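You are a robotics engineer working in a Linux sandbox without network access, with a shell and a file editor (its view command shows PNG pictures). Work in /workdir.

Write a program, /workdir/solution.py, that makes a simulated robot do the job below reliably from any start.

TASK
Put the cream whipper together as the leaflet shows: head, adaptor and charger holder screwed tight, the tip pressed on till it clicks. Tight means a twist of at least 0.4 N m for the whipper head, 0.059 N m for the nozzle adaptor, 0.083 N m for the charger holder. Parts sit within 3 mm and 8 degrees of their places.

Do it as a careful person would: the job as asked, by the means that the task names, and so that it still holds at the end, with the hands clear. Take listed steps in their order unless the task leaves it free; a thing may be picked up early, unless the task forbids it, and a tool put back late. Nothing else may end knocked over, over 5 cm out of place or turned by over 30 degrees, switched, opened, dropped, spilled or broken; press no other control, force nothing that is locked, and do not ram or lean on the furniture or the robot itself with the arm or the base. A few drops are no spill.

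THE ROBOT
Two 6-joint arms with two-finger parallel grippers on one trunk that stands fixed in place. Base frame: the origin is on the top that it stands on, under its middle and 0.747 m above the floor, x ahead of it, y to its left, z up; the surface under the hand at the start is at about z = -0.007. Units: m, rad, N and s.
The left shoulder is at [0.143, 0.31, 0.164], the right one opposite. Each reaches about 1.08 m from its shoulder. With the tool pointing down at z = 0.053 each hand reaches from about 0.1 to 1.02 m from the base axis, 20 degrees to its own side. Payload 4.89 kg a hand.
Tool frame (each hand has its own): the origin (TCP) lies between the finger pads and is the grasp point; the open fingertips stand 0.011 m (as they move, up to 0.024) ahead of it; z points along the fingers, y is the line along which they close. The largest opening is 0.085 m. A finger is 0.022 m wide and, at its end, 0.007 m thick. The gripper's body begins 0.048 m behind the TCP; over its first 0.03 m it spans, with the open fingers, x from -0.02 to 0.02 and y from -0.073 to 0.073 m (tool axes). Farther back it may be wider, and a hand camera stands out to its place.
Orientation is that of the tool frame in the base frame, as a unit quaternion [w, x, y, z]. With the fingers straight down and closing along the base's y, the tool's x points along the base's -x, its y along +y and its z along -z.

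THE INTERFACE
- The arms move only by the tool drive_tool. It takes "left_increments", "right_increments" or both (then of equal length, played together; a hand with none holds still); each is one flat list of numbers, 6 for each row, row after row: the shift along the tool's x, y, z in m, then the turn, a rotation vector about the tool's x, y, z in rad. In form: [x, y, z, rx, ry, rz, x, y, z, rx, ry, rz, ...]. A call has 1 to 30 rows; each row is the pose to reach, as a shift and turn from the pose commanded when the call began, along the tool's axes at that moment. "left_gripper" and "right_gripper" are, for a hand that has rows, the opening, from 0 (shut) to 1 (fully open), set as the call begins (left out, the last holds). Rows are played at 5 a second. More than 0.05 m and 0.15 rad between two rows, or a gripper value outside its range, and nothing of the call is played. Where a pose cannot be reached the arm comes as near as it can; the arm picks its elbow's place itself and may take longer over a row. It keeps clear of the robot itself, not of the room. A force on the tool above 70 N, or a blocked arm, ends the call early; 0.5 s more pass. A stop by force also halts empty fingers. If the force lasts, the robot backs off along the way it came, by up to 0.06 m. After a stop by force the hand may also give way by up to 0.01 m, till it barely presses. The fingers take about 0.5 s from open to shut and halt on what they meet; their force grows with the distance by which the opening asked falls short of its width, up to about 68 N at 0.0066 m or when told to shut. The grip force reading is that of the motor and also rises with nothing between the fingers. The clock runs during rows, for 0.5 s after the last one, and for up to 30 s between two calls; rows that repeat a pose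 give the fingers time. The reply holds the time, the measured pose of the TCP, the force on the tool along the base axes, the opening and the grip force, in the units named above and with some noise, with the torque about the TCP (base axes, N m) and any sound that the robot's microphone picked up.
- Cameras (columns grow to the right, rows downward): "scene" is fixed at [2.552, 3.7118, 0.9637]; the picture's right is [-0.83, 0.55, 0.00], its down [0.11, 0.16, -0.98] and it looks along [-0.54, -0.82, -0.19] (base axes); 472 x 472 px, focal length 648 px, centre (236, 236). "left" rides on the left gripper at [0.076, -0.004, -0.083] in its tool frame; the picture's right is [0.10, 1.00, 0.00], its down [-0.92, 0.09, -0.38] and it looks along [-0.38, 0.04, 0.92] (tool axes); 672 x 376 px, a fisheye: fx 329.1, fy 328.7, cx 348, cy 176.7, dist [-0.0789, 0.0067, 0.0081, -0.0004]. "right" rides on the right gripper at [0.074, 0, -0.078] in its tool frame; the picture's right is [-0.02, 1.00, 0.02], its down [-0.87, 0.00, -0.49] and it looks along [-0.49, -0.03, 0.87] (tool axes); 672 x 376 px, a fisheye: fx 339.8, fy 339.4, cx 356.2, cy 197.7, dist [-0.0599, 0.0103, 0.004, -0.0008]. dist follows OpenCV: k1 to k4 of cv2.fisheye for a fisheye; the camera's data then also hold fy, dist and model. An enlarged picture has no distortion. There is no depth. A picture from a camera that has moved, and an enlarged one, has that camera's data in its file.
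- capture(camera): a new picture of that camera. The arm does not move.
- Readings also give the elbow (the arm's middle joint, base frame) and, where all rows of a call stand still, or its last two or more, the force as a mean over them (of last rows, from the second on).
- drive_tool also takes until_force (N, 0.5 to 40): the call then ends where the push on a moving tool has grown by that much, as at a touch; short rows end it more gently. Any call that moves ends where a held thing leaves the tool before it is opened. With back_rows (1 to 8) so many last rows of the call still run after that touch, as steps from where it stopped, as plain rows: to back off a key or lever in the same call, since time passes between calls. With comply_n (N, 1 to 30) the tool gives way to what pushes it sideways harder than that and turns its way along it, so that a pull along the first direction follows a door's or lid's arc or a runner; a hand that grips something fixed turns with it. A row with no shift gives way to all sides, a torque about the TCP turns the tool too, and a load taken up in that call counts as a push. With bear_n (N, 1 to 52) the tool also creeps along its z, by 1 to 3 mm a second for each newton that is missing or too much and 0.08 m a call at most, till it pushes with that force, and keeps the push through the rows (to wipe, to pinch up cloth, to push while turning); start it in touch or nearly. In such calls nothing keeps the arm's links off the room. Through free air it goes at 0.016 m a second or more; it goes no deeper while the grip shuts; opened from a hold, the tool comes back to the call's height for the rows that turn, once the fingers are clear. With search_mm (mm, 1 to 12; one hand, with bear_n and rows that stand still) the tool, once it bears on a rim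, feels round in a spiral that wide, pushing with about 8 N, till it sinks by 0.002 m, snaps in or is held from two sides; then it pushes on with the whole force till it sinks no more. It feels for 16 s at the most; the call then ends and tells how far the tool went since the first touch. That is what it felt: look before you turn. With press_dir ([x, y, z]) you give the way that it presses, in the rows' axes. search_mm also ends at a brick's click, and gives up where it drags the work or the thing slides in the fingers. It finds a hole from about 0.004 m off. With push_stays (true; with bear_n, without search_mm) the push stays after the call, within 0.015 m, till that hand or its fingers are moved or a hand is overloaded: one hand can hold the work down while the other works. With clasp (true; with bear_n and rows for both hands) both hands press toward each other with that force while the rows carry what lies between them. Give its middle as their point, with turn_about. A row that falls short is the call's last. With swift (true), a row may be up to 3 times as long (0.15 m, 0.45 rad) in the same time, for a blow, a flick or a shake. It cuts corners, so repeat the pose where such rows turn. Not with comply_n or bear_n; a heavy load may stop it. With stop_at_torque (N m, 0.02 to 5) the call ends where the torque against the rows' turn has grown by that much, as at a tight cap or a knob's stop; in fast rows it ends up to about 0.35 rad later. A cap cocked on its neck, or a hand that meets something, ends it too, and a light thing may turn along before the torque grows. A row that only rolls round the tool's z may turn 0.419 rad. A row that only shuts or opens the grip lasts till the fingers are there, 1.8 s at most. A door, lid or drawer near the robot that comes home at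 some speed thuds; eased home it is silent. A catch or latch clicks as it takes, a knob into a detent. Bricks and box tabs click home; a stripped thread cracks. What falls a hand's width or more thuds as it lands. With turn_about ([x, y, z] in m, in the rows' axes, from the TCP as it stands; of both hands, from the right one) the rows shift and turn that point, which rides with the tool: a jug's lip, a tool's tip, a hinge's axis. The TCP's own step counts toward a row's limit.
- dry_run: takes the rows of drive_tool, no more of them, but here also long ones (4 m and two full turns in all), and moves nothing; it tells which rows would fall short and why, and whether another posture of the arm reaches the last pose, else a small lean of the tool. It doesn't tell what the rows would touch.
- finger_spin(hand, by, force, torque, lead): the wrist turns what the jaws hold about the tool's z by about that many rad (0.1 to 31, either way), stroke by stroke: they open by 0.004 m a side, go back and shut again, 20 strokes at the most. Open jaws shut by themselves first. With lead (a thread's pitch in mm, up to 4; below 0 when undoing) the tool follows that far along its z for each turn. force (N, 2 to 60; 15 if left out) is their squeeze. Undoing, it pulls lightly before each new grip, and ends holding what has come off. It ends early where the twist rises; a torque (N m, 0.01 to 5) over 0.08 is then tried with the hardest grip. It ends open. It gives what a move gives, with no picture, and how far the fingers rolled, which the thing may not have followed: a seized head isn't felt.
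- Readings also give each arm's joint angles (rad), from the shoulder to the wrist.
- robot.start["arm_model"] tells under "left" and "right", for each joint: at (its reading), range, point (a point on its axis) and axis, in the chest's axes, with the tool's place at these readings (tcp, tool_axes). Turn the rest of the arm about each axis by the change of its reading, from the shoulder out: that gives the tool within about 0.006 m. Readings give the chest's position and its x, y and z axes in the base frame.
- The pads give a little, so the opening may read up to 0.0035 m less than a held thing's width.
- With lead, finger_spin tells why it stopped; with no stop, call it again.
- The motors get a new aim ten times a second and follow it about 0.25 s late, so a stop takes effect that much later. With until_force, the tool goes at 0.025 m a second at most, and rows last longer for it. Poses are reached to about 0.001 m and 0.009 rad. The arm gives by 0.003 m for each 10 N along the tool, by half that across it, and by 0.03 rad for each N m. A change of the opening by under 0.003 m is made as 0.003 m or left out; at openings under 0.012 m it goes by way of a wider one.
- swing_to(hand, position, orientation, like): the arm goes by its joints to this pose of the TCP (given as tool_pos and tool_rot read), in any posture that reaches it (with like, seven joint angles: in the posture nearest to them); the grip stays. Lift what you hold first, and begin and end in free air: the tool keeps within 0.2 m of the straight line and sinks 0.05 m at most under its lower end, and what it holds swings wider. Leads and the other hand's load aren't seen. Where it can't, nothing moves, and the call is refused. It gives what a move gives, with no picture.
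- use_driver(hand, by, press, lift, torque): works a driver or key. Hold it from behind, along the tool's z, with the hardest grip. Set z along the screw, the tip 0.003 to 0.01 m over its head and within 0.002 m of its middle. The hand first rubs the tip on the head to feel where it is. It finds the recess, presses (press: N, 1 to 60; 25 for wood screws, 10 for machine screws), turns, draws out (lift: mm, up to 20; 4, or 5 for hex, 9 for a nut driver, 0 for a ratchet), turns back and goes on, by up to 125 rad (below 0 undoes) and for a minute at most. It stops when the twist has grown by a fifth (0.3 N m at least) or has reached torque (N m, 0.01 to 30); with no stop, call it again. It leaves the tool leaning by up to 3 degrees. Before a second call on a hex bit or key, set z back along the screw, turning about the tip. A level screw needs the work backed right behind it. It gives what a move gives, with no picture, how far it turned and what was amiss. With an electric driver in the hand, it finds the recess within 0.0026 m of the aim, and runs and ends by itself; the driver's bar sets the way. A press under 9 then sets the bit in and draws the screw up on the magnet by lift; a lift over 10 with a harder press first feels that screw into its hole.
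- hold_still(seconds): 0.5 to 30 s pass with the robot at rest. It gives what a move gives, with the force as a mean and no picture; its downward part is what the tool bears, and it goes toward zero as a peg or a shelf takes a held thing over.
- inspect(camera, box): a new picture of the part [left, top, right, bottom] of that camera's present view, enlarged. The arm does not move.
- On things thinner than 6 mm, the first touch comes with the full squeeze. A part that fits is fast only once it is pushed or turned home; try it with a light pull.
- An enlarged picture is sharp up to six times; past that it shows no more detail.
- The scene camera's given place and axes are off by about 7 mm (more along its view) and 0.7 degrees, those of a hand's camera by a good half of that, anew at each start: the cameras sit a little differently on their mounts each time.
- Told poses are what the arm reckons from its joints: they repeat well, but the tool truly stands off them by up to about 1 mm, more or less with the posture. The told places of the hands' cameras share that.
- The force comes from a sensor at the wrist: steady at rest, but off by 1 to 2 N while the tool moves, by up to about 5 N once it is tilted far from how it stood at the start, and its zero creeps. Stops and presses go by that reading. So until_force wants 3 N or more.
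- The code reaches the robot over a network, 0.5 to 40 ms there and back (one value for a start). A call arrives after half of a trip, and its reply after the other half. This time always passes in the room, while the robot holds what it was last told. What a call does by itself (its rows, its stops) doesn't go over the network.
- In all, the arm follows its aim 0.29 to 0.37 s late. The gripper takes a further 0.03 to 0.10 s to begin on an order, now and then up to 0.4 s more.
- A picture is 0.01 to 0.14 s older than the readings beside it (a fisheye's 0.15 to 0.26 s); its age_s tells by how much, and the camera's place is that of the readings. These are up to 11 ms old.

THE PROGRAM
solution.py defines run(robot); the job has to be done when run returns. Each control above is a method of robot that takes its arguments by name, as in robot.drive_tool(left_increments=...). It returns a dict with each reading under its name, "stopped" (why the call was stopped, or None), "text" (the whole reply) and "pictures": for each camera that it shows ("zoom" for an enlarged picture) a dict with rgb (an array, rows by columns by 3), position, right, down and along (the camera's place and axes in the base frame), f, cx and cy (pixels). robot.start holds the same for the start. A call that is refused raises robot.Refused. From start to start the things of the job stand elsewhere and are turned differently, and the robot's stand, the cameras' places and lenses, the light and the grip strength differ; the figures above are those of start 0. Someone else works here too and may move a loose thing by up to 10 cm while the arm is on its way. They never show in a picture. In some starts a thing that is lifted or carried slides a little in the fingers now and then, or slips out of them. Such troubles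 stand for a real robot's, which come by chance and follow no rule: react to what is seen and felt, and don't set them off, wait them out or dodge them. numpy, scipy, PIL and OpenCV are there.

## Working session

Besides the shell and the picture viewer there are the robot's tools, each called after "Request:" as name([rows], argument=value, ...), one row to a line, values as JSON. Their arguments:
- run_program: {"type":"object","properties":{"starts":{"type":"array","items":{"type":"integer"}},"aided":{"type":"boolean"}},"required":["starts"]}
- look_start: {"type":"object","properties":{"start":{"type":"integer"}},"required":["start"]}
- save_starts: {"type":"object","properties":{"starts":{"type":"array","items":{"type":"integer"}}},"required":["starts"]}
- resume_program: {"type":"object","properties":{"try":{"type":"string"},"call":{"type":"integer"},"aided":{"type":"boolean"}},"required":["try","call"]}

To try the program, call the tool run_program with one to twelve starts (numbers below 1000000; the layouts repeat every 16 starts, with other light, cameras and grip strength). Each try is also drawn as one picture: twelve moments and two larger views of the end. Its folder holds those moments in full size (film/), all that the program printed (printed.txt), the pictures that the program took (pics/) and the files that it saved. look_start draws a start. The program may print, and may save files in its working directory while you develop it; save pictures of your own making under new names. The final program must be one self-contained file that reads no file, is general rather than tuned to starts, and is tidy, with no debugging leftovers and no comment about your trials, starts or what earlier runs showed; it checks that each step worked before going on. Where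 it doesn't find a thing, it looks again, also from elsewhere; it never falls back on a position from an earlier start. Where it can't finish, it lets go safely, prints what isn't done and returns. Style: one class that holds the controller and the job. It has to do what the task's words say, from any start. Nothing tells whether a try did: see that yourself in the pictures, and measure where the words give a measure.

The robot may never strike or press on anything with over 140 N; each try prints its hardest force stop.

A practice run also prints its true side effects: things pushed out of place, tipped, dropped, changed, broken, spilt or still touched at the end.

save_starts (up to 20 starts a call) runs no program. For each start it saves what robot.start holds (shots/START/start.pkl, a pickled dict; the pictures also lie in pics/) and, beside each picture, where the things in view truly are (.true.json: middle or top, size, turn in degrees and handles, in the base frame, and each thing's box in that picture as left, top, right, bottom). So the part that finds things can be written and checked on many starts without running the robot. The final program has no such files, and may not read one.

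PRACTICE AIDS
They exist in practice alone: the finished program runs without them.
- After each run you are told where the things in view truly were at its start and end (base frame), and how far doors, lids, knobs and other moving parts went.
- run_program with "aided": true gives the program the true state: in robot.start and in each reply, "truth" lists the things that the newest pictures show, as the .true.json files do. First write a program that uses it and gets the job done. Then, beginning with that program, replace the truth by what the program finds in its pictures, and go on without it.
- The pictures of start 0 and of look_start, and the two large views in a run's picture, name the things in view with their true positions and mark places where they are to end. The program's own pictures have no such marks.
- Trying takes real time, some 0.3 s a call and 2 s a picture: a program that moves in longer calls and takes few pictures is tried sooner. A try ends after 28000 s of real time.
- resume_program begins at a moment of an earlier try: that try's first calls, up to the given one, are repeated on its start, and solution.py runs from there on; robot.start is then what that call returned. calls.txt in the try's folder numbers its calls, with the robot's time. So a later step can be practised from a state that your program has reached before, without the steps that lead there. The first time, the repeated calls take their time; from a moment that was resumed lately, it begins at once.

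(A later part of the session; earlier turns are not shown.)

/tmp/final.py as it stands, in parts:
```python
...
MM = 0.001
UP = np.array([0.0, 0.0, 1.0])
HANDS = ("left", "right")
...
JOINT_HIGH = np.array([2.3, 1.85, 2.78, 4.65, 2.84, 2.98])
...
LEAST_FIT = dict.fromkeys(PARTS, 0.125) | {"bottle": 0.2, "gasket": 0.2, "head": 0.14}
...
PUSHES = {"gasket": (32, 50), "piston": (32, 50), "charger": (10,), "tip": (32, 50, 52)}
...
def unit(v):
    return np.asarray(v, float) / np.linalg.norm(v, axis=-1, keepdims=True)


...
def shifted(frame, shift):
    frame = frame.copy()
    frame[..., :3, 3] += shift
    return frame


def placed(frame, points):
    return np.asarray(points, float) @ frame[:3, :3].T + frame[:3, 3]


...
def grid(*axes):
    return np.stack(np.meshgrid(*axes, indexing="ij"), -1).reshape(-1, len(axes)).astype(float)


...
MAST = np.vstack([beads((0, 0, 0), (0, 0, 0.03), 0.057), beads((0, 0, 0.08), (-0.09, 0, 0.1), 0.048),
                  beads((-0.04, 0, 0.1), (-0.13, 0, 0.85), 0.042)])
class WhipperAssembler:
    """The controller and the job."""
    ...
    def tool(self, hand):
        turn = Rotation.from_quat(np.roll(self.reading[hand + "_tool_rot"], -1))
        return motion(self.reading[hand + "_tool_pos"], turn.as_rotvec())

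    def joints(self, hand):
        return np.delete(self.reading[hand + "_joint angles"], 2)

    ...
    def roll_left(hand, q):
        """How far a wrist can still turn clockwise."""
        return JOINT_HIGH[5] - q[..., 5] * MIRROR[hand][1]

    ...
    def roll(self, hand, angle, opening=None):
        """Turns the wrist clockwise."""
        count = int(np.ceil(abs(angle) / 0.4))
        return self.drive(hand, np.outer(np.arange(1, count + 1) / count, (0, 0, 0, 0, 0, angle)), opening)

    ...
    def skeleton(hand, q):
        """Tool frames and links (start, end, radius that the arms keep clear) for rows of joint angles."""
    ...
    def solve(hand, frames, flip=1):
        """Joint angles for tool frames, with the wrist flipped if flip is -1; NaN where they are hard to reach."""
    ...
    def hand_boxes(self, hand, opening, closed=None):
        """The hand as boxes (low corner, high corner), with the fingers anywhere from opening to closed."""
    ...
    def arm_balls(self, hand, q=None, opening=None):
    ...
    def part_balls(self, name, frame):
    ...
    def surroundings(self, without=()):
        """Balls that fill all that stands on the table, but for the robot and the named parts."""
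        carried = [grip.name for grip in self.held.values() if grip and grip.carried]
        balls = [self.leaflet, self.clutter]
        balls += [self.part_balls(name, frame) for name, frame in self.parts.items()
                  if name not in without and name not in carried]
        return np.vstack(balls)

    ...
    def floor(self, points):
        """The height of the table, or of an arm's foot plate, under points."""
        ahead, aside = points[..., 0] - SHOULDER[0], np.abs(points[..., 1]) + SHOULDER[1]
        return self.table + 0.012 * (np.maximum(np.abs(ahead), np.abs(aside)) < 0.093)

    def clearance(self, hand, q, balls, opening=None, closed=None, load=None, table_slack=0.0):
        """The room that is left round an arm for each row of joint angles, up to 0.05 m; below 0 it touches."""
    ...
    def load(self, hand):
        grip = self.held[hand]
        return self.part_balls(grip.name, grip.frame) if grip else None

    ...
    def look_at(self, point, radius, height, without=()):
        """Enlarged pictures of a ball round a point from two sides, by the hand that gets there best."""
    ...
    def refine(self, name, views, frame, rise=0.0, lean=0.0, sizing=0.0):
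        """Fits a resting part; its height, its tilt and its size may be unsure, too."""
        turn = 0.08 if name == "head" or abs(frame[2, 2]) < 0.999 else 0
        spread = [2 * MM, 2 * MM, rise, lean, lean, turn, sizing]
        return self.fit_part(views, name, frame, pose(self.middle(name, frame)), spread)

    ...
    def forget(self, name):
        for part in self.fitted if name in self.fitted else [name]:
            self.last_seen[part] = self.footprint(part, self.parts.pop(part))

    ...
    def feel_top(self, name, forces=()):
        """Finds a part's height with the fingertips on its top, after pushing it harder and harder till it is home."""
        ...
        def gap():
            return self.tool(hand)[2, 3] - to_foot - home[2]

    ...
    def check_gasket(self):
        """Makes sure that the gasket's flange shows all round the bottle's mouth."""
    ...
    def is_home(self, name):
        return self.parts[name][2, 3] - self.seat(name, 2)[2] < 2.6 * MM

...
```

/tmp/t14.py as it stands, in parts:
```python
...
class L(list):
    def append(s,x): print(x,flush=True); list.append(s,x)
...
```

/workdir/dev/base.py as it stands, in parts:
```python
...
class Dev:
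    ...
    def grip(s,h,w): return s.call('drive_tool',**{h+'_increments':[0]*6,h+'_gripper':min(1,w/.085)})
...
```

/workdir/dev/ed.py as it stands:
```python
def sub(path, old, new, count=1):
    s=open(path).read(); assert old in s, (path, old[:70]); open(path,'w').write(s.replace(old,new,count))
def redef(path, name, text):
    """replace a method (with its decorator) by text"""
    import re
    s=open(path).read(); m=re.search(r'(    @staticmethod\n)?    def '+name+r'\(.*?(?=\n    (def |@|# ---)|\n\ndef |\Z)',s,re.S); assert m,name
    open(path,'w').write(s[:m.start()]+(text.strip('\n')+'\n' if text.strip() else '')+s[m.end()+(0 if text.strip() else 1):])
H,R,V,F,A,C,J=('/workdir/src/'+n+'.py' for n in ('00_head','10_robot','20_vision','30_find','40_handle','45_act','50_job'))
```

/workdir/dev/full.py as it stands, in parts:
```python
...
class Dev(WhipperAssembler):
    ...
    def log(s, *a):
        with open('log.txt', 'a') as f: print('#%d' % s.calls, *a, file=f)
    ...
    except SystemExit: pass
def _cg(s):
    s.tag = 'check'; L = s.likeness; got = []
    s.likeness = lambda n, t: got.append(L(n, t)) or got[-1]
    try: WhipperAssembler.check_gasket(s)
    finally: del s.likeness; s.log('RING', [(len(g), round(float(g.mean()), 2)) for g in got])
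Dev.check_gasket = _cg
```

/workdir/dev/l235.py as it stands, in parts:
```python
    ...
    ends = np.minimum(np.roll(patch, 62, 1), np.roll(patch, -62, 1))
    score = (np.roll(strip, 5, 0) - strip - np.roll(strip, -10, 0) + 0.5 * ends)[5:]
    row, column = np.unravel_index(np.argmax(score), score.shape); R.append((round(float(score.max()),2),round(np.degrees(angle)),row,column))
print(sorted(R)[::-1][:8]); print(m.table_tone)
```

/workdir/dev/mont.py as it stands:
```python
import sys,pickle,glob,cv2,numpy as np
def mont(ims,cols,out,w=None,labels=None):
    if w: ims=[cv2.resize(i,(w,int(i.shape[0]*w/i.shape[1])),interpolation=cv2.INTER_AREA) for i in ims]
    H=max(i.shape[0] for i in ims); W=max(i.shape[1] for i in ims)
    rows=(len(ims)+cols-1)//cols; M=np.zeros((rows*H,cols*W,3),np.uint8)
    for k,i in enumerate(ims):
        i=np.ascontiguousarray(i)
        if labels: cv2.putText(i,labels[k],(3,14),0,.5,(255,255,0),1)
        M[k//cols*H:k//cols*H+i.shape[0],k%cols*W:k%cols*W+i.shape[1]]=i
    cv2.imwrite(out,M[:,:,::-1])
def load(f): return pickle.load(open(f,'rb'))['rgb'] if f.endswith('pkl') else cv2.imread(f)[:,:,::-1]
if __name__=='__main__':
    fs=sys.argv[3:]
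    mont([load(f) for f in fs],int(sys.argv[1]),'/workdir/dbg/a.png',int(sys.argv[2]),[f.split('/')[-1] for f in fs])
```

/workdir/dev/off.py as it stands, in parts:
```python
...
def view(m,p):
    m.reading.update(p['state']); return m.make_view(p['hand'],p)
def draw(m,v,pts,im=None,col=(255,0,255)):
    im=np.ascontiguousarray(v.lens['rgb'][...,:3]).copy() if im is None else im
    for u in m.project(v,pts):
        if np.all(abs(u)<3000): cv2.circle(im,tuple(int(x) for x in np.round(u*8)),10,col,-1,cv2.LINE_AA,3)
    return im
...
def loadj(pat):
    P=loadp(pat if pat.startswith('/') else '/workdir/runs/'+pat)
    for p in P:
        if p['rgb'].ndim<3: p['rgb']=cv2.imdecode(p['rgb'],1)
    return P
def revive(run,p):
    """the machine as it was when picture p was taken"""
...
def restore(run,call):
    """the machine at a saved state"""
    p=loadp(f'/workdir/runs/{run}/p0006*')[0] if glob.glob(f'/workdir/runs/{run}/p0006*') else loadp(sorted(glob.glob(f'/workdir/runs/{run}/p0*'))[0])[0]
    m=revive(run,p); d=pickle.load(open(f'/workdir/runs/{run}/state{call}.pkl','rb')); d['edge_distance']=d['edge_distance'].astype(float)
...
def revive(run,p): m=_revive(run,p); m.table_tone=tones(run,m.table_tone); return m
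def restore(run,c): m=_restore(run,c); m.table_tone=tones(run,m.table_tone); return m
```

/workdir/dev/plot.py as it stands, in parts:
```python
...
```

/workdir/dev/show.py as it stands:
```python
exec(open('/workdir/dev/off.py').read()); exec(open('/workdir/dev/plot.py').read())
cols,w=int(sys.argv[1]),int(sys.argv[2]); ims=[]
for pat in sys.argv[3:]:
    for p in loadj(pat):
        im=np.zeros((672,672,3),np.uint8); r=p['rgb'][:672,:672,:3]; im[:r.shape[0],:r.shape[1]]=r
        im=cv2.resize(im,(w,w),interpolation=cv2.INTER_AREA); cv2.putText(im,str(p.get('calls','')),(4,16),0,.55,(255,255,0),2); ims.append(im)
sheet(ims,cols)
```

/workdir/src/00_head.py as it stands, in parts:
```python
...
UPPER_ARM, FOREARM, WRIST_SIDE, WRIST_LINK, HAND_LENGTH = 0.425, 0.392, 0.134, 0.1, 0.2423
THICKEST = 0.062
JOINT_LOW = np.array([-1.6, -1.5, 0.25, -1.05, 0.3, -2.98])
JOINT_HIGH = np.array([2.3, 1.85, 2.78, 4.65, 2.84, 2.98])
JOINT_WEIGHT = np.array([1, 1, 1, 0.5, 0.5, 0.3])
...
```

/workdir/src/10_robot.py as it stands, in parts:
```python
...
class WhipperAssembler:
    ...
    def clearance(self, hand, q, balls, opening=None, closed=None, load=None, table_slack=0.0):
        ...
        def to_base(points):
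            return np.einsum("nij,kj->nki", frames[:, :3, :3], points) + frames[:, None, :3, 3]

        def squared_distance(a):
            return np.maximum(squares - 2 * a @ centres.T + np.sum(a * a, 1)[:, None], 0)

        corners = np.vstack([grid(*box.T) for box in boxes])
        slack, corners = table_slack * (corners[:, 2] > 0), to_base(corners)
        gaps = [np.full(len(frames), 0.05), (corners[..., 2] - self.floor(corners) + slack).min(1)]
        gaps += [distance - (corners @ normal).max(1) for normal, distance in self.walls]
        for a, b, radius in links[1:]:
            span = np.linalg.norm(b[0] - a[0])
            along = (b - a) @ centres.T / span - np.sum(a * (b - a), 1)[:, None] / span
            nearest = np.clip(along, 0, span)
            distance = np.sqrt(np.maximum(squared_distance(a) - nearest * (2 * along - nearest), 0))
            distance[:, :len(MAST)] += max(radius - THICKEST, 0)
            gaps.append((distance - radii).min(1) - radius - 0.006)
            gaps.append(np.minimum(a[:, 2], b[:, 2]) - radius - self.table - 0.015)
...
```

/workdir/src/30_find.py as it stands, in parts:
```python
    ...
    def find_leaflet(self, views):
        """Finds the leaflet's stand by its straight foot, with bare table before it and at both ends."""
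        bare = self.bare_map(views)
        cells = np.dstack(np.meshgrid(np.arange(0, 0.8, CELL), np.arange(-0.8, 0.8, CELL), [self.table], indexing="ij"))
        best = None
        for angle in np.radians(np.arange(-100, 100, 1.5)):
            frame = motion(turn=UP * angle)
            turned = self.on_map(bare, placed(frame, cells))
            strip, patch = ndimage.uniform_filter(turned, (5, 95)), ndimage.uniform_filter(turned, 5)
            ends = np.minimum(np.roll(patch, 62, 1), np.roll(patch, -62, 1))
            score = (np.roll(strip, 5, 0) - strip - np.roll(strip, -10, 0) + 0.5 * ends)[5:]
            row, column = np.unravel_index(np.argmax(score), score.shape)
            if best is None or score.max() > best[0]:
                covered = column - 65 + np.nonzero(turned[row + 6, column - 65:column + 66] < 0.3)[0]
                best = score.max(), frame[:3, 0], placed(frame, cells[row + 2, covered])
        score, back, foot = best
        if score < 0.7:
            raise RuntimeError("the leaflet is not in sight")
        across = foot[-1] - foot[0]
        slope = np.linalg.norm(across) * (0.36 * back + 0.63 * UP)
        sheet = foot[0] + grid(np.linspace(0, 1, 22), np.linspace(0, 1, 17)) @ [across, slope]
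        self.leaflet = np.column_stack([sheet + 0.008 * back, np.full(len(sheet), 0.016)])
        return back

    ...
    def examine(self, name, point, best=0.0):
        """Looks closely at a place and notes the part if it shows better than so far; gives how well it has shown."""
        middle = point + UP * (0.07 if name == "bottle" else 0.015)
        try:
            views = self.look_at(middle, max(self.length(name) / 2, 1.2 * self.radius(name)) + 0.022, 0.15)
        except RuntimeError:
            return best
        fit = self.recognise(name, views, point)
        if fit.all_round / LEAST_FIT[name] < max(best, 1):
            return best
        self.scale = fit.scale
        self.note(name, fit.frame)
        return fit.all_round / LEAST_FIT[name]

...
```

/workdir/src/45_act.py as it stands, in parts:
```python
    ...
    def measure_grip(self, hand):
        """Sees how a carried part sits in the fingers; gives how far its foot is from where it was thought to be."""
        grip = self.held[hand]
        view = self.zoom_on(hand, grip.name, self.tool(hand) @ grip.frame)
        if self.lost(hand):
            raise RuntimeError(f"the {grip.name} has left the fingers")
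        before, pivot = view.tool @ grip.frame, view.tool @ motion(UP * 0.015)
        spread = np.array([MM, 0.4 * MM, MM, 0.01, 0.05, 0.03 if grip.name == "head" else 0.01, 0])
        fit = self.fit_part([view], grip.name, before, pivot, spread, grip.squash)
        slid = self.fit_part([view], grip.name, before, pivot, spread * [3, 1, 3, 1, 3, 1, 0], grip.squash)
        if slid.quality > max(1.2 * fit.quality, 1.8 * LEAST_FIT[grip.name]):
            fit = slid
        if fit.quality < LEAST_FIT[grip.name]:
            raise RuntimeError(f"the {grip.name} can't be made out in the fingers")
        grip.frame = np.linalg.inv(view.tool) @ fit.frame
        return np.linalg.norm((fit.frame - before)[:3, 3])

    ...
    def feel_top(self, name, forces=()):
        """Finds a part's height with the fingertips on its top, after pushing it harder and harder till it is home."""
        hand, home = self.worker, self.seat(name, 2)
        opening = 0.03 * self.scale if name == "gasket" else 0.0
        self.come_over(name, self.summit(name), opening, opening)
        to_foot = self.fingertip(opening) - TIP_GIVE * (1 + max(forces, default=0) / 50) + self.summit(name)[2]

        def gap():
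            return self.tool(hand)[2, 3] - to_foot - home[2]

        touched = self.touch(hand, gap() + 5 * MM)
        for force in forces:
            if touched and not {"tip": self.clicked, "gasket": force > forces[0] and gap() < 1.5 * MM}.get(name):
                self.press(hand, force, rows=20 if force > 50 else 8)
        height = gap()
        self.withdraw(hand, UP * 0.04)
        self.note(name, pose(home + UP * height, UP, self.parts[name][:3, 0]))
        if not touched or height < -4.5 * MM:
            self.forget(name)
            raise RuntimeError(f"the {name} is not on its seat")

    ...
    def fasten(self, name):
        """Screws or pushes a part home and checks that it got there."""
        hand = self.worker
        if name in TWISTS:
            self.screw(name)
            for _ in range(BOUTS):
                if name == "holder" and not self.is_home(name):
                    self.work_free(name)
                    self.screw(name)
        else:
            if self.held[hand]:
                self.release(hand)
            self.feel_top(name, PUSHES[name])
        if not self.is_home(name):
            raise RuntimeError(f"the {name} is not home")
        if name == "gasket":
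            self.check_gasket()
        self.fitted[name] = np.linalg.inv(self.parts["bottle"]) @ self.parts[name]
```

```bash
cd /workdir; sed -n '/TAKE right tip/,$p' runs/106_start245/log.txt | cut -c1-260 | tail -50; ls runs/106_start245 | tail -30
```

```text
#599 TAKE right tip lean 30 to axis 120
#604 sight right tip [0.52] (0.6 0.4 0.0) 
#607    . R {'until_force': 6} [] (168.9 -251.9 23.6) F [1.3, 0.3, 1.3] M [-0.03, 0.09, 0.04] w 0.0284
#608    . R {'right_gripper': 0.0} [] (169.0 -251.8 23.9) F [1.2, 0.4, 1.3] M [-0.03, 0.07, 0.05] w 0.0164
#611 grip tip [0.42, 0.43] (0.2 -0.4 0.3) 0.7deg 
#615 grip tip [0.32, 0.32] (0.4 0.0 -0.1) 0.1deg 
#618    . R {'until_force': 4} ['stopped in row 4 (right hand): the force on the tool changed by as much as was asked'] (270.5 -66.9 197.6) F [-1.0, -0.4, 1.4] M [-0.27, 0.0, -0.15] w 0.0164
#619    . R {'bear_n': 26} ['the right forearm leant on something, up to 22 N', 'heard: snap'] (270.1 -66.9 187.7) F [-0.9, 2.6, 26.0] M [0.22, 0.14, -0.15] w 0.0164
#619 foot tip (-0.6 0.7 -5.6)
#619 foot tip (-0.6 0.7 -5.6)
#620    . R {} ['the right forearm leant on something, up to 19 N'] (270.1 -66.8 187.8) F [-1.8, 0.0, 1.6] M [-0.24, 0.05, -0.2] w 0.0284
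#621    . R {} ['the right forearm leant on something, up to 5 N'] (270.3 -66.2 231.3) F [-1.3, -0.3, 1.1] M [-0.19, 0.03, -0.19] w 0.0284
#623    . R {'right_gripper': 0.0} [] (276.4 -100.3 210.9) F [-1.4, -0.3, 1.4] M [-0.25, 0.02, -0.17] w 0.0
#627    . R {'until_force': 4} ['stopped in row 6 (right hand): the force on the tool changed by as much as was asked'] (267.3 -47.7 231.9) F [0.6, -0.3, 1.2] M [0.02, 0.07, 0.03] w 0.0
#628 HOME tip (0.2) 
#628 ===== add tip True sim 1212s real 3130s
#635 ===== clear_away True sim 1230s real 3161s
p0411_measure_grip_adaptor.pkl
p0415_measure_grip_adaptor.pkl
p0449_measure_head.pkl
p0453_measure_head.pkl
p0458_sight_charger.pkl
p0465_measure_grip_charger.pkl
p0468_measure_grip_charger.pkl
p0487_measure_head.pkl
p0491_measure_head.pkl
p0497_sight_holder.pkl
p0504_measure_grip_holder.pkl
p0508_measure_grip_holder.pkl
p0595_measure_head.pkl
p0599_measure_head.pkl
p0604_sight_tip.pkl
p0611_measure_grip_tip.pkl
p0615_measure_grip_tip.pkl
pics
printed.txt
solution.py
state111.pkl
state213.pkl
state313.pkl
state325.pkl
state392.pkl
state446.pkl
state484.pkl
state592.pkl
state628.pkl
state635.pkl
```

```bash
cd /workdir/dev; cat > c245.py <<'E'
exec(open('off.py').read())
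p=loadj('106_start245/p0615*')[0]; m=revive('106_start245',p)
d=pickle.load(open('/workdir/runs/106_start245/state592.pkl','rb')); m.leaflet=d['leaflet']; m.clutter=d['clutter']
T=m.tool('right'); print(T, m.joints('right'), m.joints('left'))
T2=T.copy(); T2[:3,3]=np.array([270.1,-66.9,187.7])*MM
q=m.solve('right',T2)[0]; print(q)
fr,links=m.skeleton('right',q)
def seg(a,b,P):
    s=b-a; t=np.clip((P-a)@s/(s@s),0,1); return np.linalg.norm(P-a-t[:,None]*s,axis=1),t
sets={'mast':MAST,'leaflet':m.leaflet,'clutter':m.clutter,'other':m.arm_balls('left'),'parts':np.vstack([m.part_balls(n,f) for n,f in m.parts.items() if n!='tip'])}
for i,(a,b,r) in enumerate(links):
    out=[]
    for k,B in sets.items():
        if len(B): dd,t=seg(a[0],b[0],B[:,:3]); j=np.argmin(dd-B[:,3]); out.append('%s %.0f (t %.2f)'%(k,(dd[j]-B[j,3]-r)*1e3,t[j]))
    print(i,a[0]*1e3,b[0]*1e3,r,out)
boxes=m.hand_boxes('right',0.028,0.016)
for bi,box in enumerate(boxes):
    C=placed(fr[0],grid(*box.T)); print('box',bi,['%.0f'%((seg(a[0],b[0],C)[0].min()-r)*1e3) for a,b,r in links[:5]])
print(m.walls, m.clearance('right',q,np.vstack([m.surroundings(['tip','bottle','gasket']),m.arm_balls('left')]),0.028,0.016))
E
python3 c245.py; grep -l "leant" ../runs/*/log.txt | head -40; cat ../runs/106_start245/printed.txt; ls ../runs/106_start245/film
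```

```text
[[ 0.0824  0.9846 -0.1541  0.2695]
 [-0.5014  0.1746  0.8474 -0.0681]
 [ 0.8613  0.0074  0.508   0.2177]
 [ 0.      0.      0.      1.    ]] [ 0.051  0.667  2.246 -0.014  0.546 -1.328] [ 0.871  0.396  2.564  1.379 -1.597  0.002]
[ 0.0548  0.7582  2.2278  0.053   0.546  -1.3367]
0 [  60. -420.   34.] [  60. -420.  164.] 0.1 ['mast 267 (t 0.00)', 'leaflet 431 (t 0.00)', 'clutter 215 (t 0.00)', 'other 297 (t 0.32)', 'parts 312 (t 0.03)']
1 [  57.8106 -380.06    164.    ] [  51.7897 -270.2249  164.    ] 0.088 ['mast 152 (t 1.00)', 'leaflet 353 (t 1.00)', 'clutter 264 (t 0.00)', 'other 189 (t 1.00)', 'parts 211 (t 1.00)']
2 [  51.7897 -270.2249  164.    ] [ 343.5955 -254.2288  472.575 ] 0.076 ['mast 164 (t 0.00)', 'leaflet 361 (t 0.16)', 'clutter 283 (t 0.26)', 'other 199 (t 0.08)', 'parts 178 (t 0.38)']
3 [ 350.7111 -384.0339  472.575 ] [ 343.0481 -244.2438  472.575 ] 0.095 ['mast 353 (t 1.00)', 'leaflet 339 (t 1.00)', 'clutter 366 (t 0.00)', 'other 323 (t 1.00)', 'parts 246 (t 1.00)']
4 [ 351.4226 -397.0144  472.575 ] [ 412.0852 -393.689    85.3115] 0.058 ['mast 458 (t 0.99)', 'leaflet 273 (t 1.00)', 'clutter 15 (t 1.00)', 'other 303 (t 0.97)', 'parts 295 (t 0.92)']
5 [ 412.742  -405.671    85.3115] [ 408.0895 -320.7984   85.3115] 0.064 ['mast 401 (t 1.00)', 'leaflet 210 (t 1.00)', 'clutter 9 (t 0.16)', 'other 231 (t 1.00)', 'parts 222 (t 1.00)']
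6 [ 426.6247 -265.7013   89.8668] [ 307.4476 -272.2343   64.6055] 0.042 ['mast 313 (t 1.00)', 'leaflet 181 (t 0.00)', 'clutter 64 (t 0.43)', 'other 169 (t 1.00)', 'parts 169 (t 1.00)']
7 [ 310.8387 -290.878    53.4289] [ 288.9511 -170.5417  125.5685] 0.042 ['mast 249 (t 1.00)', 'leaflet 192 (t 1.00)', 'clutter 65 (t 0.00)', 'other 76 (t 1.00)', 'parts 67 (t 1.00)']
box 0 ['304', '209', '158', '235', '272']
box 1 ['305', '210', '160', '238', '273']
box 2 ['292', '201', '151', '232', '254']
box 3 ['286', '199', '145', '226', '244']
box 4 ['285', '184', '142', '238', '277']
box 5 ['281', '179', '140', '241', '279']
box 6 ['257', '155', '120', '236', '262']
box 7 ['258', '162', '121', '230', '251']
box 8 ['190', '101', '79', '228', '191']
box 9 ['188', '121', '86', '219', '158']
box 10 ['234', '164', '153', '282', '204']
box 11 ['209', '153', '67', '158', '144']
[(array([0.6722, 0.7403, 0.    ]), np.float64(0.516))] [0.001]
../runs/067_start105/log.txt
../runs/067_start108/log.txt
../runs/088_start185/log.txt
../runs/106_start245/log.txt
The whipper is put together.
00_0s.png
01_39s.png
02_77s.png
03_117s.png
04_169s.png
05_262s.png
06_367s.png
07_510s.png
08_708s.png
09_893s.png
10_1049s.png
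11_1230s.png
```

```bash
cd /workdir/dev; cat >> c245.py <<'E'
C=m.clutter; 
from scipy.cluster.hierarchy import fclusterdata
L=fclusterdata(C[:,:2],0.02,'distance')
for l in set(L): B=C[L==l]; print(l,len(B),B[:,:3].min(0),B[:,:3].max(0))
print('table',m.table)
E
python3 c245.py | tail -8; ls ../runs/106_start245/*.png ../runs/106_start245/*.txt ../runs/106_start245/*.json 2>/dev/null; python3 - <<'E'
import json,glob
for f in sorted(glob.glob('/workdir/shots/5/pics/*.true.json')):
    d=json.load(open(f)); print(f)
    for t in (d if isinstance(d,list) else d.get('things',d)): print('  ',t['name'],t.get('centre'),t.get('size'))
E
```

```text
box 8 ['190', '101', '79', '228', '191']
box 9 ['188', '121', '86', '219', '158']
box 10 ['234', '164', '153', '282', '204']
box 11 ['209', '153', '67', '158', '144']
[(array([0.6722, 0.7403, 0.    ]), np.float64(0.516))] [0.001]
1 87 [0.332  0.136  0.0055] [0.452  0.232  0.0055]
2 123 [ 0.38   -0.432   0.0055] [ 0.524  -0.352   0.0055]
table -0.004534962896273149
../runs/106_start245/calls.txt
../runs/106_start245/film.png
../runs/106_start245/log.txt
../runs/106_start245/printed.txt
/workdir/shots/5/pics/000_left.true.json
   whipper bottle [0.548, -0.268, 0.059] [0.06, 0.06, 0.127]
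   head gasket [0.231, -0.352, 0.0] [0.046, 0.046, 0.01]
   valve piston [0.274, -0.379, 0.007] [0.012, 0.012, 0.023]
   gas charger [0.414, -0.123, 0.027] [0.018, 0.018, 0.063]
   whipper head [0.231, -0.148, 0.016] [0.057, 0.081, 0.041]
   nozzle adaptor [0.133, -0.033, 0.006] [0.02, 0.02, 0.039]
   charger holder [0.335, -0.193, 0.008] [0.026, 0.026, 0.074]
   piping tip [0.17, -0.252, 0.004] [0.016, 0.016, 0.041]
   leaflet [0.527, 0.043, 0.132] [0.433, 0.199, 0.274]
   grey drying board [0.451, -0.396, 0.003] [0.147, 0.059, 0.016]
/workdir/shots/5/pics/000_right.true.json
   whipper bottle [0.548, -0.268, 0.059] [0.06, 0.06, 0.127]
   head gasket [0.231, -0.352, 0.0] [0.046, 0.046, 0.01]
   valve piston [0.274, -0.379, 0.007] [0.012, 0.012, 0.023]
   gas charger [0.414, -0.123, 0.027] [0.018, 0.018, 0.063]
   whipper head [0.231, -0.148, 0.016] [0.057, 0.081, 0.041]
   nozzle adaptor [0.133, -0.033, 0.006] [0.02, 0.02, 0.039]
   charger holder [0.335, -0.193, 0.008] [0.026, 0.026, 0.074]
   piping tip [0.17, -0.252, 0.004] [0.016, 0.016, 0.041]
   leaflet [0.527, 0.043, 0.132] [0.433, 0.199, 0.274]
   grey drying board [0.451, -0.396, 0.003] [0.147, 0.059, 0.016]
/workdir/shots/5/pics/000_scene.true.json
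   whipper bottle [0.548, -0.268, 0.059] [0.06, 0.06, 0.127]
   head gasket [0.231, -0.352, 0.0] [0.046, 0.046, 0.01]
   valve piston [0.274, -0.379, 0.007] [0.012, 0.012, 0.023]
   gas charger [0.414, -0.123, 0.027] [0.018, 0.018, 0.063]
   whipper head [0.231, -0.148, 0.016] [0.057, 0.081, 0.041]
   nozzle adaptor [0.133, -0.033, 0.006] [0.02, 0.02, 0.039]
   charger holder [0.335, -0.193, 0.008] [0.026, 0.026, 0.074]
   piping tip [0.17, -0.252, 0.004] [0.016, 0.016, 0.041]
   leaflet [0.527, 0.043, 0.132] [0.433, 0.199, 0.274]
   grey drying board [0.451, -0.396, 0.003] [0.147, 0.059, 0.016]
```

```bash
cd /workdir/dev; python3 show.py 3 600 '106_start245/p00[23]*calibrate*' >/dev/null; ls ../runs/106_start245/p00*calibrate*
```

```text
../runs/106_start245/p0006_calibrate_.pkl
../runs/106_start245/p0007_calibrate_.pkl
../runs/106_start245/p0010_calibrate_.pkl
../runs/106_start245/p0013_calibrate_.pkl
../runs/106_start245/p0016_calibrate_.pkl
../runs/106_start245/p0019_calibrate_.pkl
../runs/106_start245/p0022_calibrate_.pkl
../runs/106_start245/p0023_calibrate_.pkl
../runs/106_start245/p0025_calibrate_.pkl
../runs/106_start245/p0026_calibrate_.pkl
../runs/106_start245/p0029_calibrate_.pkl
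../runs/106_start245/p0032_calibrate_.pkl
../runs/106_start245/p0035_calibrate_.pkl
../runs/106_start245/p0038_calibrate_.pkl
../runs/106_start245/p0041_calibrate_.pkl
../runs/106_start245/p0042_calibrate_.pkl
```

```bash
cd /workdir/dev; grep -h "leant" ../runs/067_start105/log.txt ../runs/067_start108/log.txt ../runs/088_start185/log.txt | cut -c1-220 | head -12; cat > wl.py <<'E'
exec(open('off.py').read())
out=[]
for f in sorted(glob.glob('/workdir/runs/08[89]*/p*measure_grip*.pkl')+glob.glob('/workdir/runs/093*/p*measure_grip*.pkl')+glob.glob('/workdir/runs/106*/p*measure_grip*.pkl')):
    p=pickle.load(open(f,'rb'))
    for h in HANDS:
        q=np.delete(p['state'][h+'_joint angles'],2); L=WhipperAssembler.skeleton(h,q)[1]
        a,b,_=L[4]; out.append((b[0,2]-p['me']['table'],unit(b[0]-a[0])[2],h,f[14:]))
for o in sorted(out)[:25]: print('%.3f %.2f %s %s'%o)
E
python3 wl.py
```

```text
#142    . L {} ['the left forearm leant on something, up to 87 N', 'hardest press of base, trunk or arm so far: 42 N', 'stops so far: 1', 'stopped in row 5 (left hand): the arm was blocked'] (159.7 147.7 131.8) F [-3.9, 
#151    . R {} ['the right forearm leant on something, up to 42 N', 'hardest press of base, trunk or arm so far: 42 N'] (615.3 -305.6 24.4) F [1.8, 3.7, -0.4] M [-0.31, 0.13, -0.48] w 0.0212
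#153    . R {} ['the right forearm leant on something, up to 40 N', 'hardest press of base, trunk or arm so far: 42 N'] (615.2 -306.2 91.6) F [1.3, 3.5, -0.6] M [-0.3, 0.09, -0.44] w 0.0212
#186    . R {} ['the right forearm leant on something, up to 59 N', 'hardest press of base, trunk or arm so far: 59 N'] (616.7 -307.2 23.3) F [1.7, 3.6, -0.4] M [-0.27, 0.14, -0.49] w 0.0207
#188    . R {} ['the right forearm leant on something, up to 61 N', 'hardest press of base, trunk or arm so far: 61 N'] (616.2 -306.9 89.9) F [1.5, 3.6, -0.6] M [-0.31, 0.1, -0.46] w 0.0207
#221    . R {} ['the right forearm leant on something, up to 79 N', 'hardest press of base, trunk or arm so far: 78 N', 'stops so far: 1', 'stopped in row 2 (right hand): the arm was blocked (forearm on something outside
#255    . R {} ['the right forearm leant on something, up to 78 N', 'hardest press of base, trunk or arm so far: 78 N', 'stops so far: 2', 'stopped in row 2 (right hand): the arm was blocked (forearm on something outside
#614    . R {'until_force': 4} ['the right wrist leant on something, up to 4 N', 'stopped in row 5 (right hand): the force on the tool changed by as much as was asked'] (234.1 43.5 205.5) F [0.1, 0.5, -4.3] M [-0.16, -0.
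#615    . R {'bear_n': 26} ['the right wrist leant on something, up to 7 N', 'heard: snap'] (234.5 43.8 198.6) F [2.7, 1.9, 23.1] M [-0.07, 0.27, 0.09] w 0.0156
0.121 -0.97 right 106_start245/p0615_measure_grip_tip.pkl
0.130 -0.93 right 088_start181/p0567_measure_grip_tip.pkl
0.131 -1.00 right 089_start195/p0574_measure_grip_tip.pkl
0.135 -0.93 right 089_start197/p0647_measure_grip_tip.pkl
0.145 -0.97 right 093_start227/p0434_measure_grip_piston.pkl
0.167 -1.00 left 106_start239/p0502_measure_grip_tip.pkl
0.167 -1.00 left 106_start239/p0498_measure_grip_tip.pkl
0.168 -1.00 left 089_start222/p0544_measure_grip_tip.pkl
0.168 -0.99 right 088_start184/p0563_measure_grip_tip.pkl
0.168 -0.99 right 088_start184/p0566_measure_grip_tip.pkl
0.168 -1.00 left 106_start239/p0390_measure_grip_holder.pkl
0.168 -1.00 left 106_start239/p0394_measure_grip_holder.pkl
0.168 -0.99 right 093_start224/p0517_measure_grip_tip.pkl
0.168 -0.99 right 093_start224/p0521_measure_grip_tip.pkl
0.168 -1.00 left 089_start222/p0547_measure_grip_tip.pkl
0.168 -1.00 left 089_start222/p0576_measure_grip_tip.pkl
0.168 -1.00 left 089_start222/p0580_measure_grip_tip.pkl
0.168 -0.99 right 093_start224/p0411_measure_grip_holder.pkl
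0.168 -0.99 right 093_start224/p0414_measure_grip_holder.pkl
0.168 -0.99 right 093_start232/p0566_measure_grip_tip.pkl
0.168 -0.99 right 093_start232/p0569_measure_grip_tip.pkl
0.168 -0.99 left 106_start239/p0278_measure_grip_piston.pkl
0.168 -0.99 left 106_start239/p0309_measure_grip_adaptor.pkl
0.168 -0.99 left 106_start239/p0313_measure_grip_adaptor.pkl
0.168 -0.99 left 106_start239/p0357_measure_grip_charger.pkl
```

```bash
cd /workdir/dev; cat > v245.py <<'E'
exec(open('off.py').read())
m=restore('106_start245',111); ims=[]
for p in loadj('106_start245/p00[234]*calibrate*'):
    if 'dist' in p and p['hand']=='right':
        v=view(m,p); ims.append(draw(m,v,m.clutter[::4,:3]))
cv2.imwrite('/workdir/dbg/a.png',np.vstack([np.hstack(ims[:2]),np.hstack(ims[2:4]),np.hstack([ims[4],ims[4]*0])])[...,::-1])
E
python3 v245.py
```

```text
(no output)
```

View /workdir/dbg/a.png

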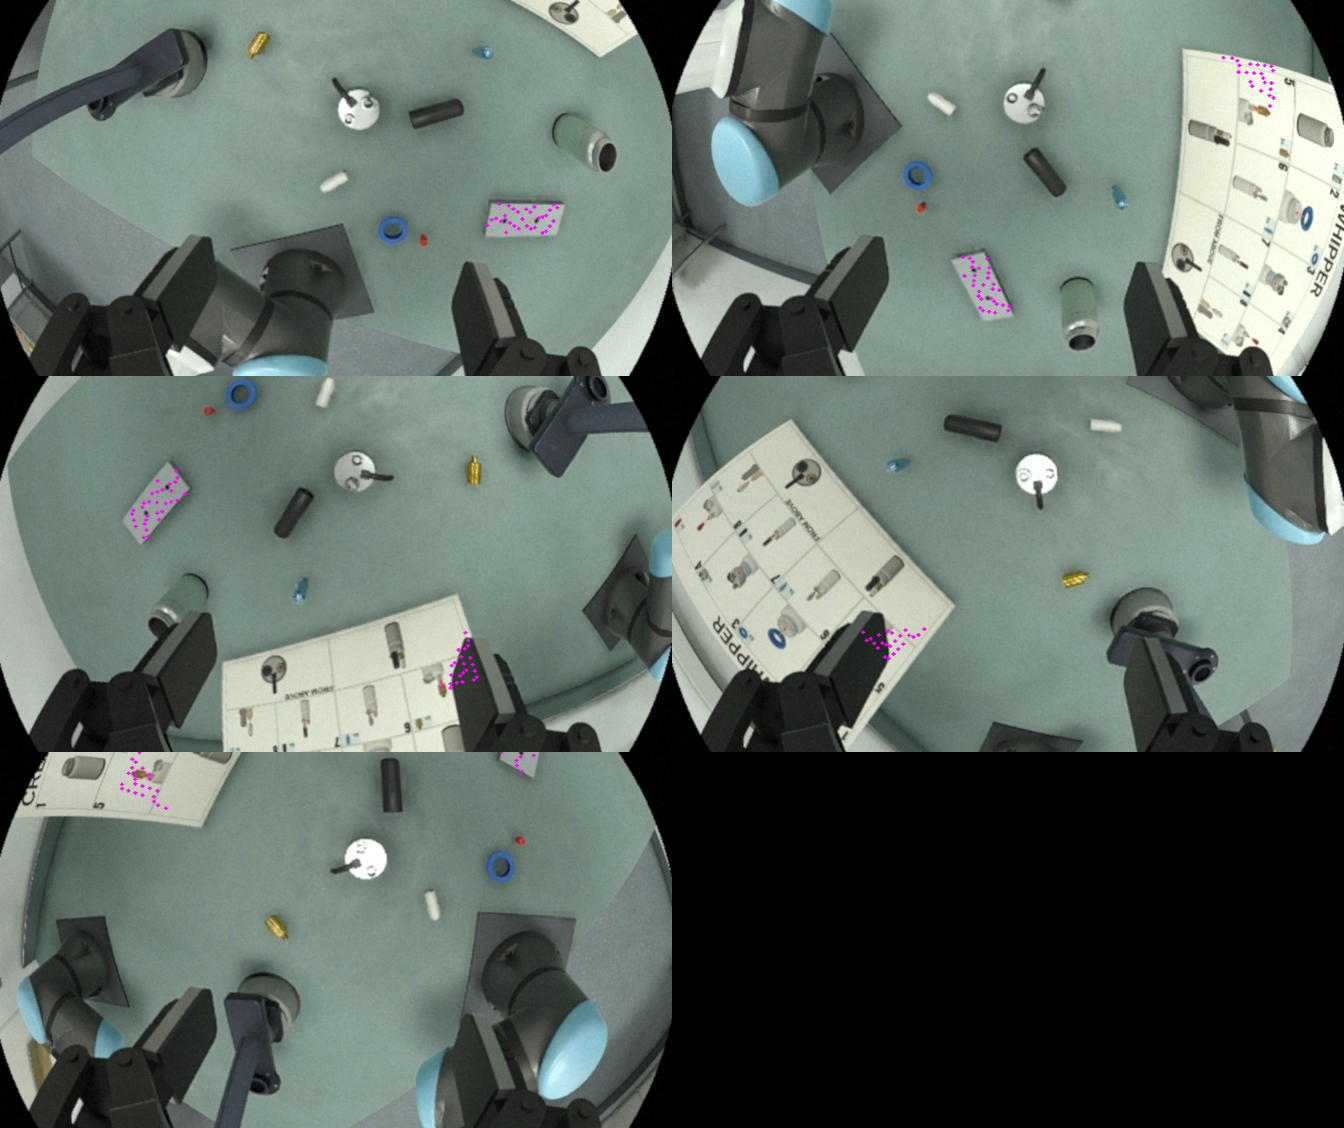

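```bash
cd /workdir/dev; cat > e107.py <<'E'
exec(open('ed.py').read())
sub(H,"THICKEST = 0.062\n","THICKEST = 0.062\nLOWEST_WRIST = 0.105\n")
sub(R,"""        gaps = [np.full(len(frames), 0.05), (corners[..., 2] - self.floor(corners) + slack).min(1)]
""","""        gaps = [np.minimum(links[5][0][:, 2] - self.table - LOWEST_WRIST, 0.05),
                (corners[..., 2] - self.floor(corners) + slack).min(1)]
""")
sub(C,"""            if touched and not {"tip": self.clicked, "gasket": force > forces[0] and gap() < 1.5 * MM}.get(name):
""","""            if touched and not (name == "tip" and self.clicked):
""")
redef(C,'check_gasket','''
    def even_gasket(self):
        """Pushes the gasket in once more, crosswise, and makes sure that it lies level in the bottle's mouth."""
        hand = self.worker
        self.roll(hand, np.copysign(np.pi / 2, self.roll_left(hand, self.joints(hand)) - JOINT_HIGH[5]))
        self.feel_top("gasket", PUSHES["gasket"])
        frame = self.parts["gasket"]
        views = self.look_at(frame[:3, 3] + UP * 0.016, 0.048, 0.055, ["bottle", "gasket"])
        fit = self.refine("gasket", views, self.refine("gasket", views, frame, MM, 0.05).frame, MM, 0.05)
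        if fit.quality < 1.2 * LEAST_FIT["gasket"]:
            self.forget("gasket")
            raise RuntimeError("the gasket is not on its seat")
        if np.hypot(*fit.frame[:2, 2]) > 0.04 + 0.1 * self.variety:
            raise RuntimeError("the gasket is cocked")
''')
sub(C,"""            self.feel_top(name, PUSHES[name])
        if not self.is_home(name):
            raise RuntimeError(f"the {name} is not home")
        if name == "gasket":
            self.check_gasket()
""","""            self.feel_top(name, PUSHES[name])
        if name == "gasket":
            self.even_gasket()
        if not self.is_home(name):
            raise RuntimeError(f"the {name} is not home")
""")
sub(F,"""            score = (np.roll(strip, 5, 0) - strip - np.roll(strip, -10, 0) + 0.5 * ends)[5:]
""","""            score = (np.roll(strip, 5, 0) - strip - np.roll(strip, -10, 0) + 0.5 * ends)[5:-15, 65:-65]
""")
sub(F,"""                covered = column - 65 + np.nonzero(turned[row + 6, column - 65:column + 66] < 0.3)[0]
""","""                covered = column + np.nonzero(turned[row + 6, column:column + 131] < 0.3)[0]
""")
s=open('full.py').read(); s=s[:s.index('def _cg(s):')]+'''def _cg(s):
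    s.tag = 'check'; R = s.refine; got = []
    s.refine = lambda *a: got.append(R(*a)) or got[-1]
    try: WhipperAssembler.even_gasket(s)
    finally: del s.refine; s.log('RING', [(round(float(g.quality), 2), round(float(np.degrees(np.hypot(*g.frame[:2, 2]))), 1)) for g in got])
Dev.even_gasket = _cg
'''; open('full.py','w').write(s)
E
python3 e107.py; grep -n "gasket" ../runs/106_start241/log.txt | cut -c1-200 | head -20; ls *leaf* l2*.py 2>/dev/null
```

```text
4:#55 examine gasket (232.4 64.0 -2.7) x35 [0.51, 0.18, 0.22, 0.21, 0.22, 0.75]  scale 1.069
26:#148 TAKE left gasket lean -0 to axis 0
27:#153 sight left gasket [0.61] (0.0 -0.2 0.0) 
30:#160 grip gasket [0.53, 0.55] (1.6 -0.0 -1.6) 0.4deg 
31:#163 grip gasket [0.6, 0.6] (0.9 -0.1 -1.0) 0.9deg 
33:#165 foot gasket (0.6 0.3 4.1)
35:#166 foot gasket (-4.1 -0.5 0.7)
39:#177 HOME gasket (1.3) 
40:#177 ===== add gasket True sim 306s real 484s
l235.py
```

```bash
cd /workdir/dev; cat > e108.py <<'E'
exec(open('ed.py').read())
sub(C,'''        """Sees how a carried part sits in the fingers; gives how far its foot is from where it was thought to be."""
''','''        """Sees how a carried part sits in the fingers; gives how far its foot is from where it was thought to be.

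        The size of a squashed ring tells little of its distance, so that is kept unless it has plainly changed.
        """
''')
sub(C,"""        grip.frame = np.linalg.inv(view.tool) @ fit.frame
""","""        drift, ray = (fit.frame - before)[:3, 3] @ view.tool[:3, 2], (fit.frame - view.camera)[:3, 3]
        if grip.squash < 1 and abs(drift) < 3 * MM:
            fit.frame = shifted(fit.frame, -ray * drift / (ray @ view.tool[:3, 2]))
        grip.frame = np.linalg.inv(view.tool) @ fit.frame
""")
sub(F,"""        middle = point + UP * (0.07 if name == "bottle" else 0.015)
""","""        if name == "bottle" and "head" in self.fitted:
            name, point = "head", point + UP * self.fitted["head"][2, 3]
        middle = point + UP * (0.07 if name == "bottle" else 0.015)
""")
E
python3 e108.py; cd ../runs; for d in 088* 089* 093* 106*; do echo -n "$d: "; grep -h "WORKED" $d/log.txt | awk '{s=s" "$3; g=$5} END {printf "grip %s strokes%s ", g, s}'; grep -h "add holder" $d/log.txt | cut -d' ' -f5; echo; done | grep -v '^$'; grep -h "grip gasket" 088*/log.txt 089*/log.txt 093*/log.txt 106*/log.txt | sed 's/.*\] //' | tr '\n' ' '
```

```text
088_start176: grip 73.8 strokes 14 True
088_start177: grip 49.2 strokes 15 True
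088_start178: grip 41.7 strokes 45 True
088_start179: grip 68.9 strokes 20 True
088_start180: grip  strokes True
088_start181: grip 44.0 strokes 12 True
088_start182: grip 49.0 strokes 42 True
088_start183: grip 27.8 strokes 501 10 True
088_start184: grip  strokes True
088_start185: grip 74.2 strokes 26 True
088_start186: grip 75.8 strokes 12 True
088_start187: grip 34.8 strokes 35 True
089_start188: grip  strokes 
089_start189: grip 51.8 strokes 12 True
089_start190: grip 58.8 strokes 14 True
089_start191: grip 30.5 strokes 12 True
089_start192: grip 79.1 strokes 10 True
089_start195: grip  strokes True
089_start197: grip 30.5 strokes 30 True
089_start201: grip 64.3 strokes 23 True
089_start202: grip 90.6 strokes 14 True
089_start204: grip 63.0 strokes 71 71 21 True
089_start206: grip  strokes 
089_start222: grip 80.1 strokes 10 True
093_start188: grip 95.0 strokes 11 True
093_start224: grip  strokes True
093_start225: grip 38.6 strokes 18 True
093_start226: grip  strokes 
093_start227: grip 81.8 strokes 10 True
093_start228: grip 41.9 strokes 32 True
093_start229: grip 83.1 strokes 14 True
093_start230: grip  strokes 
093_start231: grip 28.2 strokes 71 71 71 71 71 71 71 71 71 
093_start232: grip 37.5 strokes 15 True
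093_start233: grip 84.6 strokes 10 True
093_start234: grip 74.1 strokes 10 True
106_start235: grip  strokes 
106_start236: grip 36.8 strokes 11 True
106_start237: grip 58.0 strokes 12 True
106_start238: grip 65.0 strokes 10 True
106_start239: grip 39.1 strokes 16 True
106_start240: grip 38.8 strokes 13 True
106_start241: grip  strokes 
106_start242: grip 81.7 strokes 12 True
106_start243: grip 56.1 strokes 12 True
106_start244: grip 68.6 strokes 21 True
106_start245: grip 89.6 strokes 18 True
106_start246: grip 26.6 strokes 46 46 46 46 46 38 
(-0.0 0.0 -0.4) 1.1deg  (0.5 0.0 -0.5) 0.5deg  (0.8 -0.0 -1.0) 0.9deg  (0.6 0.0 -0.6) 0.6deg  (-1.0 0.0 0.5) 0.2deg  (0.1 0.0 -0.1) 0.1deg  (-0.3 -0.0 0.8) 0.2deg  (-0.0 0.0 -0.0) 0.1deg  (0.6 0.0 0.1) 0.2deg  (-0.3 0.0 0.3) 0.2deg  (0.7 -0.0 -1.6) 0.6deg  (-0.1 0.0 -2.2) 0.6deg  (1.7 0.0 -2.0) 0.7deg  (0.8 0.0 -0.8) 0.8deg  (1.1 -0.0 -1.9) 0.7deg  (0.7 -0.0 -0.8) 0.7deg  (0.0 -0.1 -0.1) 0.1deg  (0.1 -0.0 -0.1) 0.2deg  (0.4 0.1 -0.7) 0.2deg  (-0.0 0.0 -0.1) 2.3deg  (0.5 0.0 -0.1) 0.8deg  (-0.1 -0.0 0.1) 0.4deg  (-0.0 -0.0 0.1) 2.0deg  (0.1 -0.0 -0.1) 0.1deg  (0.7 0.0 -1.0) 1.0deg  (0.2 0.0 -0.2) 0.2deg  (-0.7 -0.0 -0.7) 1.2deg  (0.4 -0.0 -0.5) 0.3deg  (2.4 -0.2 -1.4) 1.4deg  (0.1 0.3 -0.2) 2.1deg  (1.0 -0.0 -0.7) 2.2deg  (0.3 0.0 -0.3) 0.4deg  (0.3 0.0 -0.8) 1.2deg  (0.2 -0.0 -0.2) 0.2deg  (0.3 0.0 -0.4) 0.1deg  (0.2 0.0 -0.3) 0.2deg  (0.2 0.0 -0.1) 2.1deg  (0.1 -0.0 -0.2) 0.3deg  (0.3 -0.1 -0.3) 0.2deg  (0.0 -0.0 -0.0) 0.1deg  (0.8 -0.1 -1.1) 1.1deg  (0.1 0.0 -0.1) 0.3deg  (0.0 0.0 0.0) 0.0deg  (0.0 0.0 0.0) 0.0deg  (0.1 -0.0 -0.1) 0.1deg  (0.0 0.0 -0.1) 0.1deg  (-0.1 -0.0 0.5) 0.9deg  (-0.1 -0.0 0.2) 0.2deg  (0.7 -0.0 -1.1) 1.1deg  (-0.4 0.1 -4.4) 0.9deg  (1.1 -0.0 -1.1) 0.9deg  (0.6 0.3 -0.4) 2.9deg  (-0.1 0.0 0.2) 0.4deg  (-0.0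 0.0 0.0) 1.8deg  (0.3 -0.0 -0.3) 0.2deg  (0.5 -0.0 -0.1) 0.4deg  (0.3 -0.0 -0.3) 0.3deg  (0.9 -0.1 -0.9) 1.0deg  (0.3 -0.0 -0.4) 0.3deg  (-0.1 -0.1 -0.2) 1.3deg  (-0.1 -0.0 0.2) 0.4deg  (-0.4 -0.1 0.1) 1.4deg  (-0.0 -0.0 0.0) 0.4deg  (0.5 -0.1 -0.3) 1.3deg  (-0.1 -0.1 -0.3) 1.4deg  (1.3 0.0 -1.3) 1.1deg  (0.9 -0.0 -1.0) 0.9deg  (-0.2 -0.0 0.9) 0.3deg  (0.0 0.0 -0.1) 0.1deg  (0.4 0.1 0.3) 0.4deg  (0.1 -0.0 -0.1) 0.1deg  (1.3 0.0 -1.0) 0.4deg  (0.3 0.0 -0.4) 0.4deg  (0.4 -0.0 -1.1) 0.3deg  (0.1 -0.0 -0.2) 0.1deg  (1.4 -0.0 -1.0) 0.6deg  (0.8 0.1 -0.9) 0.9deg  (0.3 -0.0 0.5) 0.3deg  (0.0 -0.0 -0.0) 0.1deg  (-0.7 -0.0 -0.0) 0.6deg  (0.1 0.0 -0.1) 0.1deg  (1.0 -0.0 -1.7) 0.4deg  (0.3 0.0 -0.4) 0.3deg  (-0.3 -0.0 -0.2) 0.5deg  (0.0 -0.0 -0.0) 0.0deg  (0.0 -0.0 -0.1) 1.7deg  (0.1 0.0 -0.1) 0.1deg  (0.8 -0.1 -0.2) 3.6deg  (-0.0 -0.1 0.0) 0.5deg  (0.5 -0.0 -0.7) 0.8deg  (0.1 -0.0 -0.1) 0.2deg  (0.4 0.1 -0.8) 1.5deg  (0.5 -0.0 -0.4) 2.5deg  (0.4 0.0 -0.4) 0.5deg  (0.9 0.0 -1.3) 0.6deg  (0.4 0.0 -0.5) 0.4deg  (-0.1 -0.0 0.1) 0.2deg  (0.3 -0.0 -0.3) 0.3deg  (0.3 0.0 -0.3) 1.8deg  (0.1 -0.0 -0.4) 0.7deg  (1.6 -0.0 -1.6) 0.4deg  (0.9 -0.1 -1.0) 0.9deg  (-1.1 -0.1 1.1) 2.4deg  (0.1 0.0 -0.1) 0.3deg  (0.4 0.0 -0.3) 0.3deg  (0.1 -0.0 -0.1) 0.1deg  (0.2 0.1 -1.2) 1.7deg  (0.1 0.0 -0.0) 0.5deg  (0.1 -0.0 -0.5) 0.2deg  (0.3 -0.0 -0.4) 0.2deg  (0.5 -0.0 -0.2) 0.3deg  (0.2 0.0 -0.2) 0.1deg  (0.7 -0.0 -0.5) 0.9deg  (0.1 0.0 -0.2) 0.2deg  (1.1 0.0 -1.3) 0.5deg  (-0.2 0.1 -4.6) 0.4deg  (1.0 -0.0 -1.0) 0.9deg  
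```

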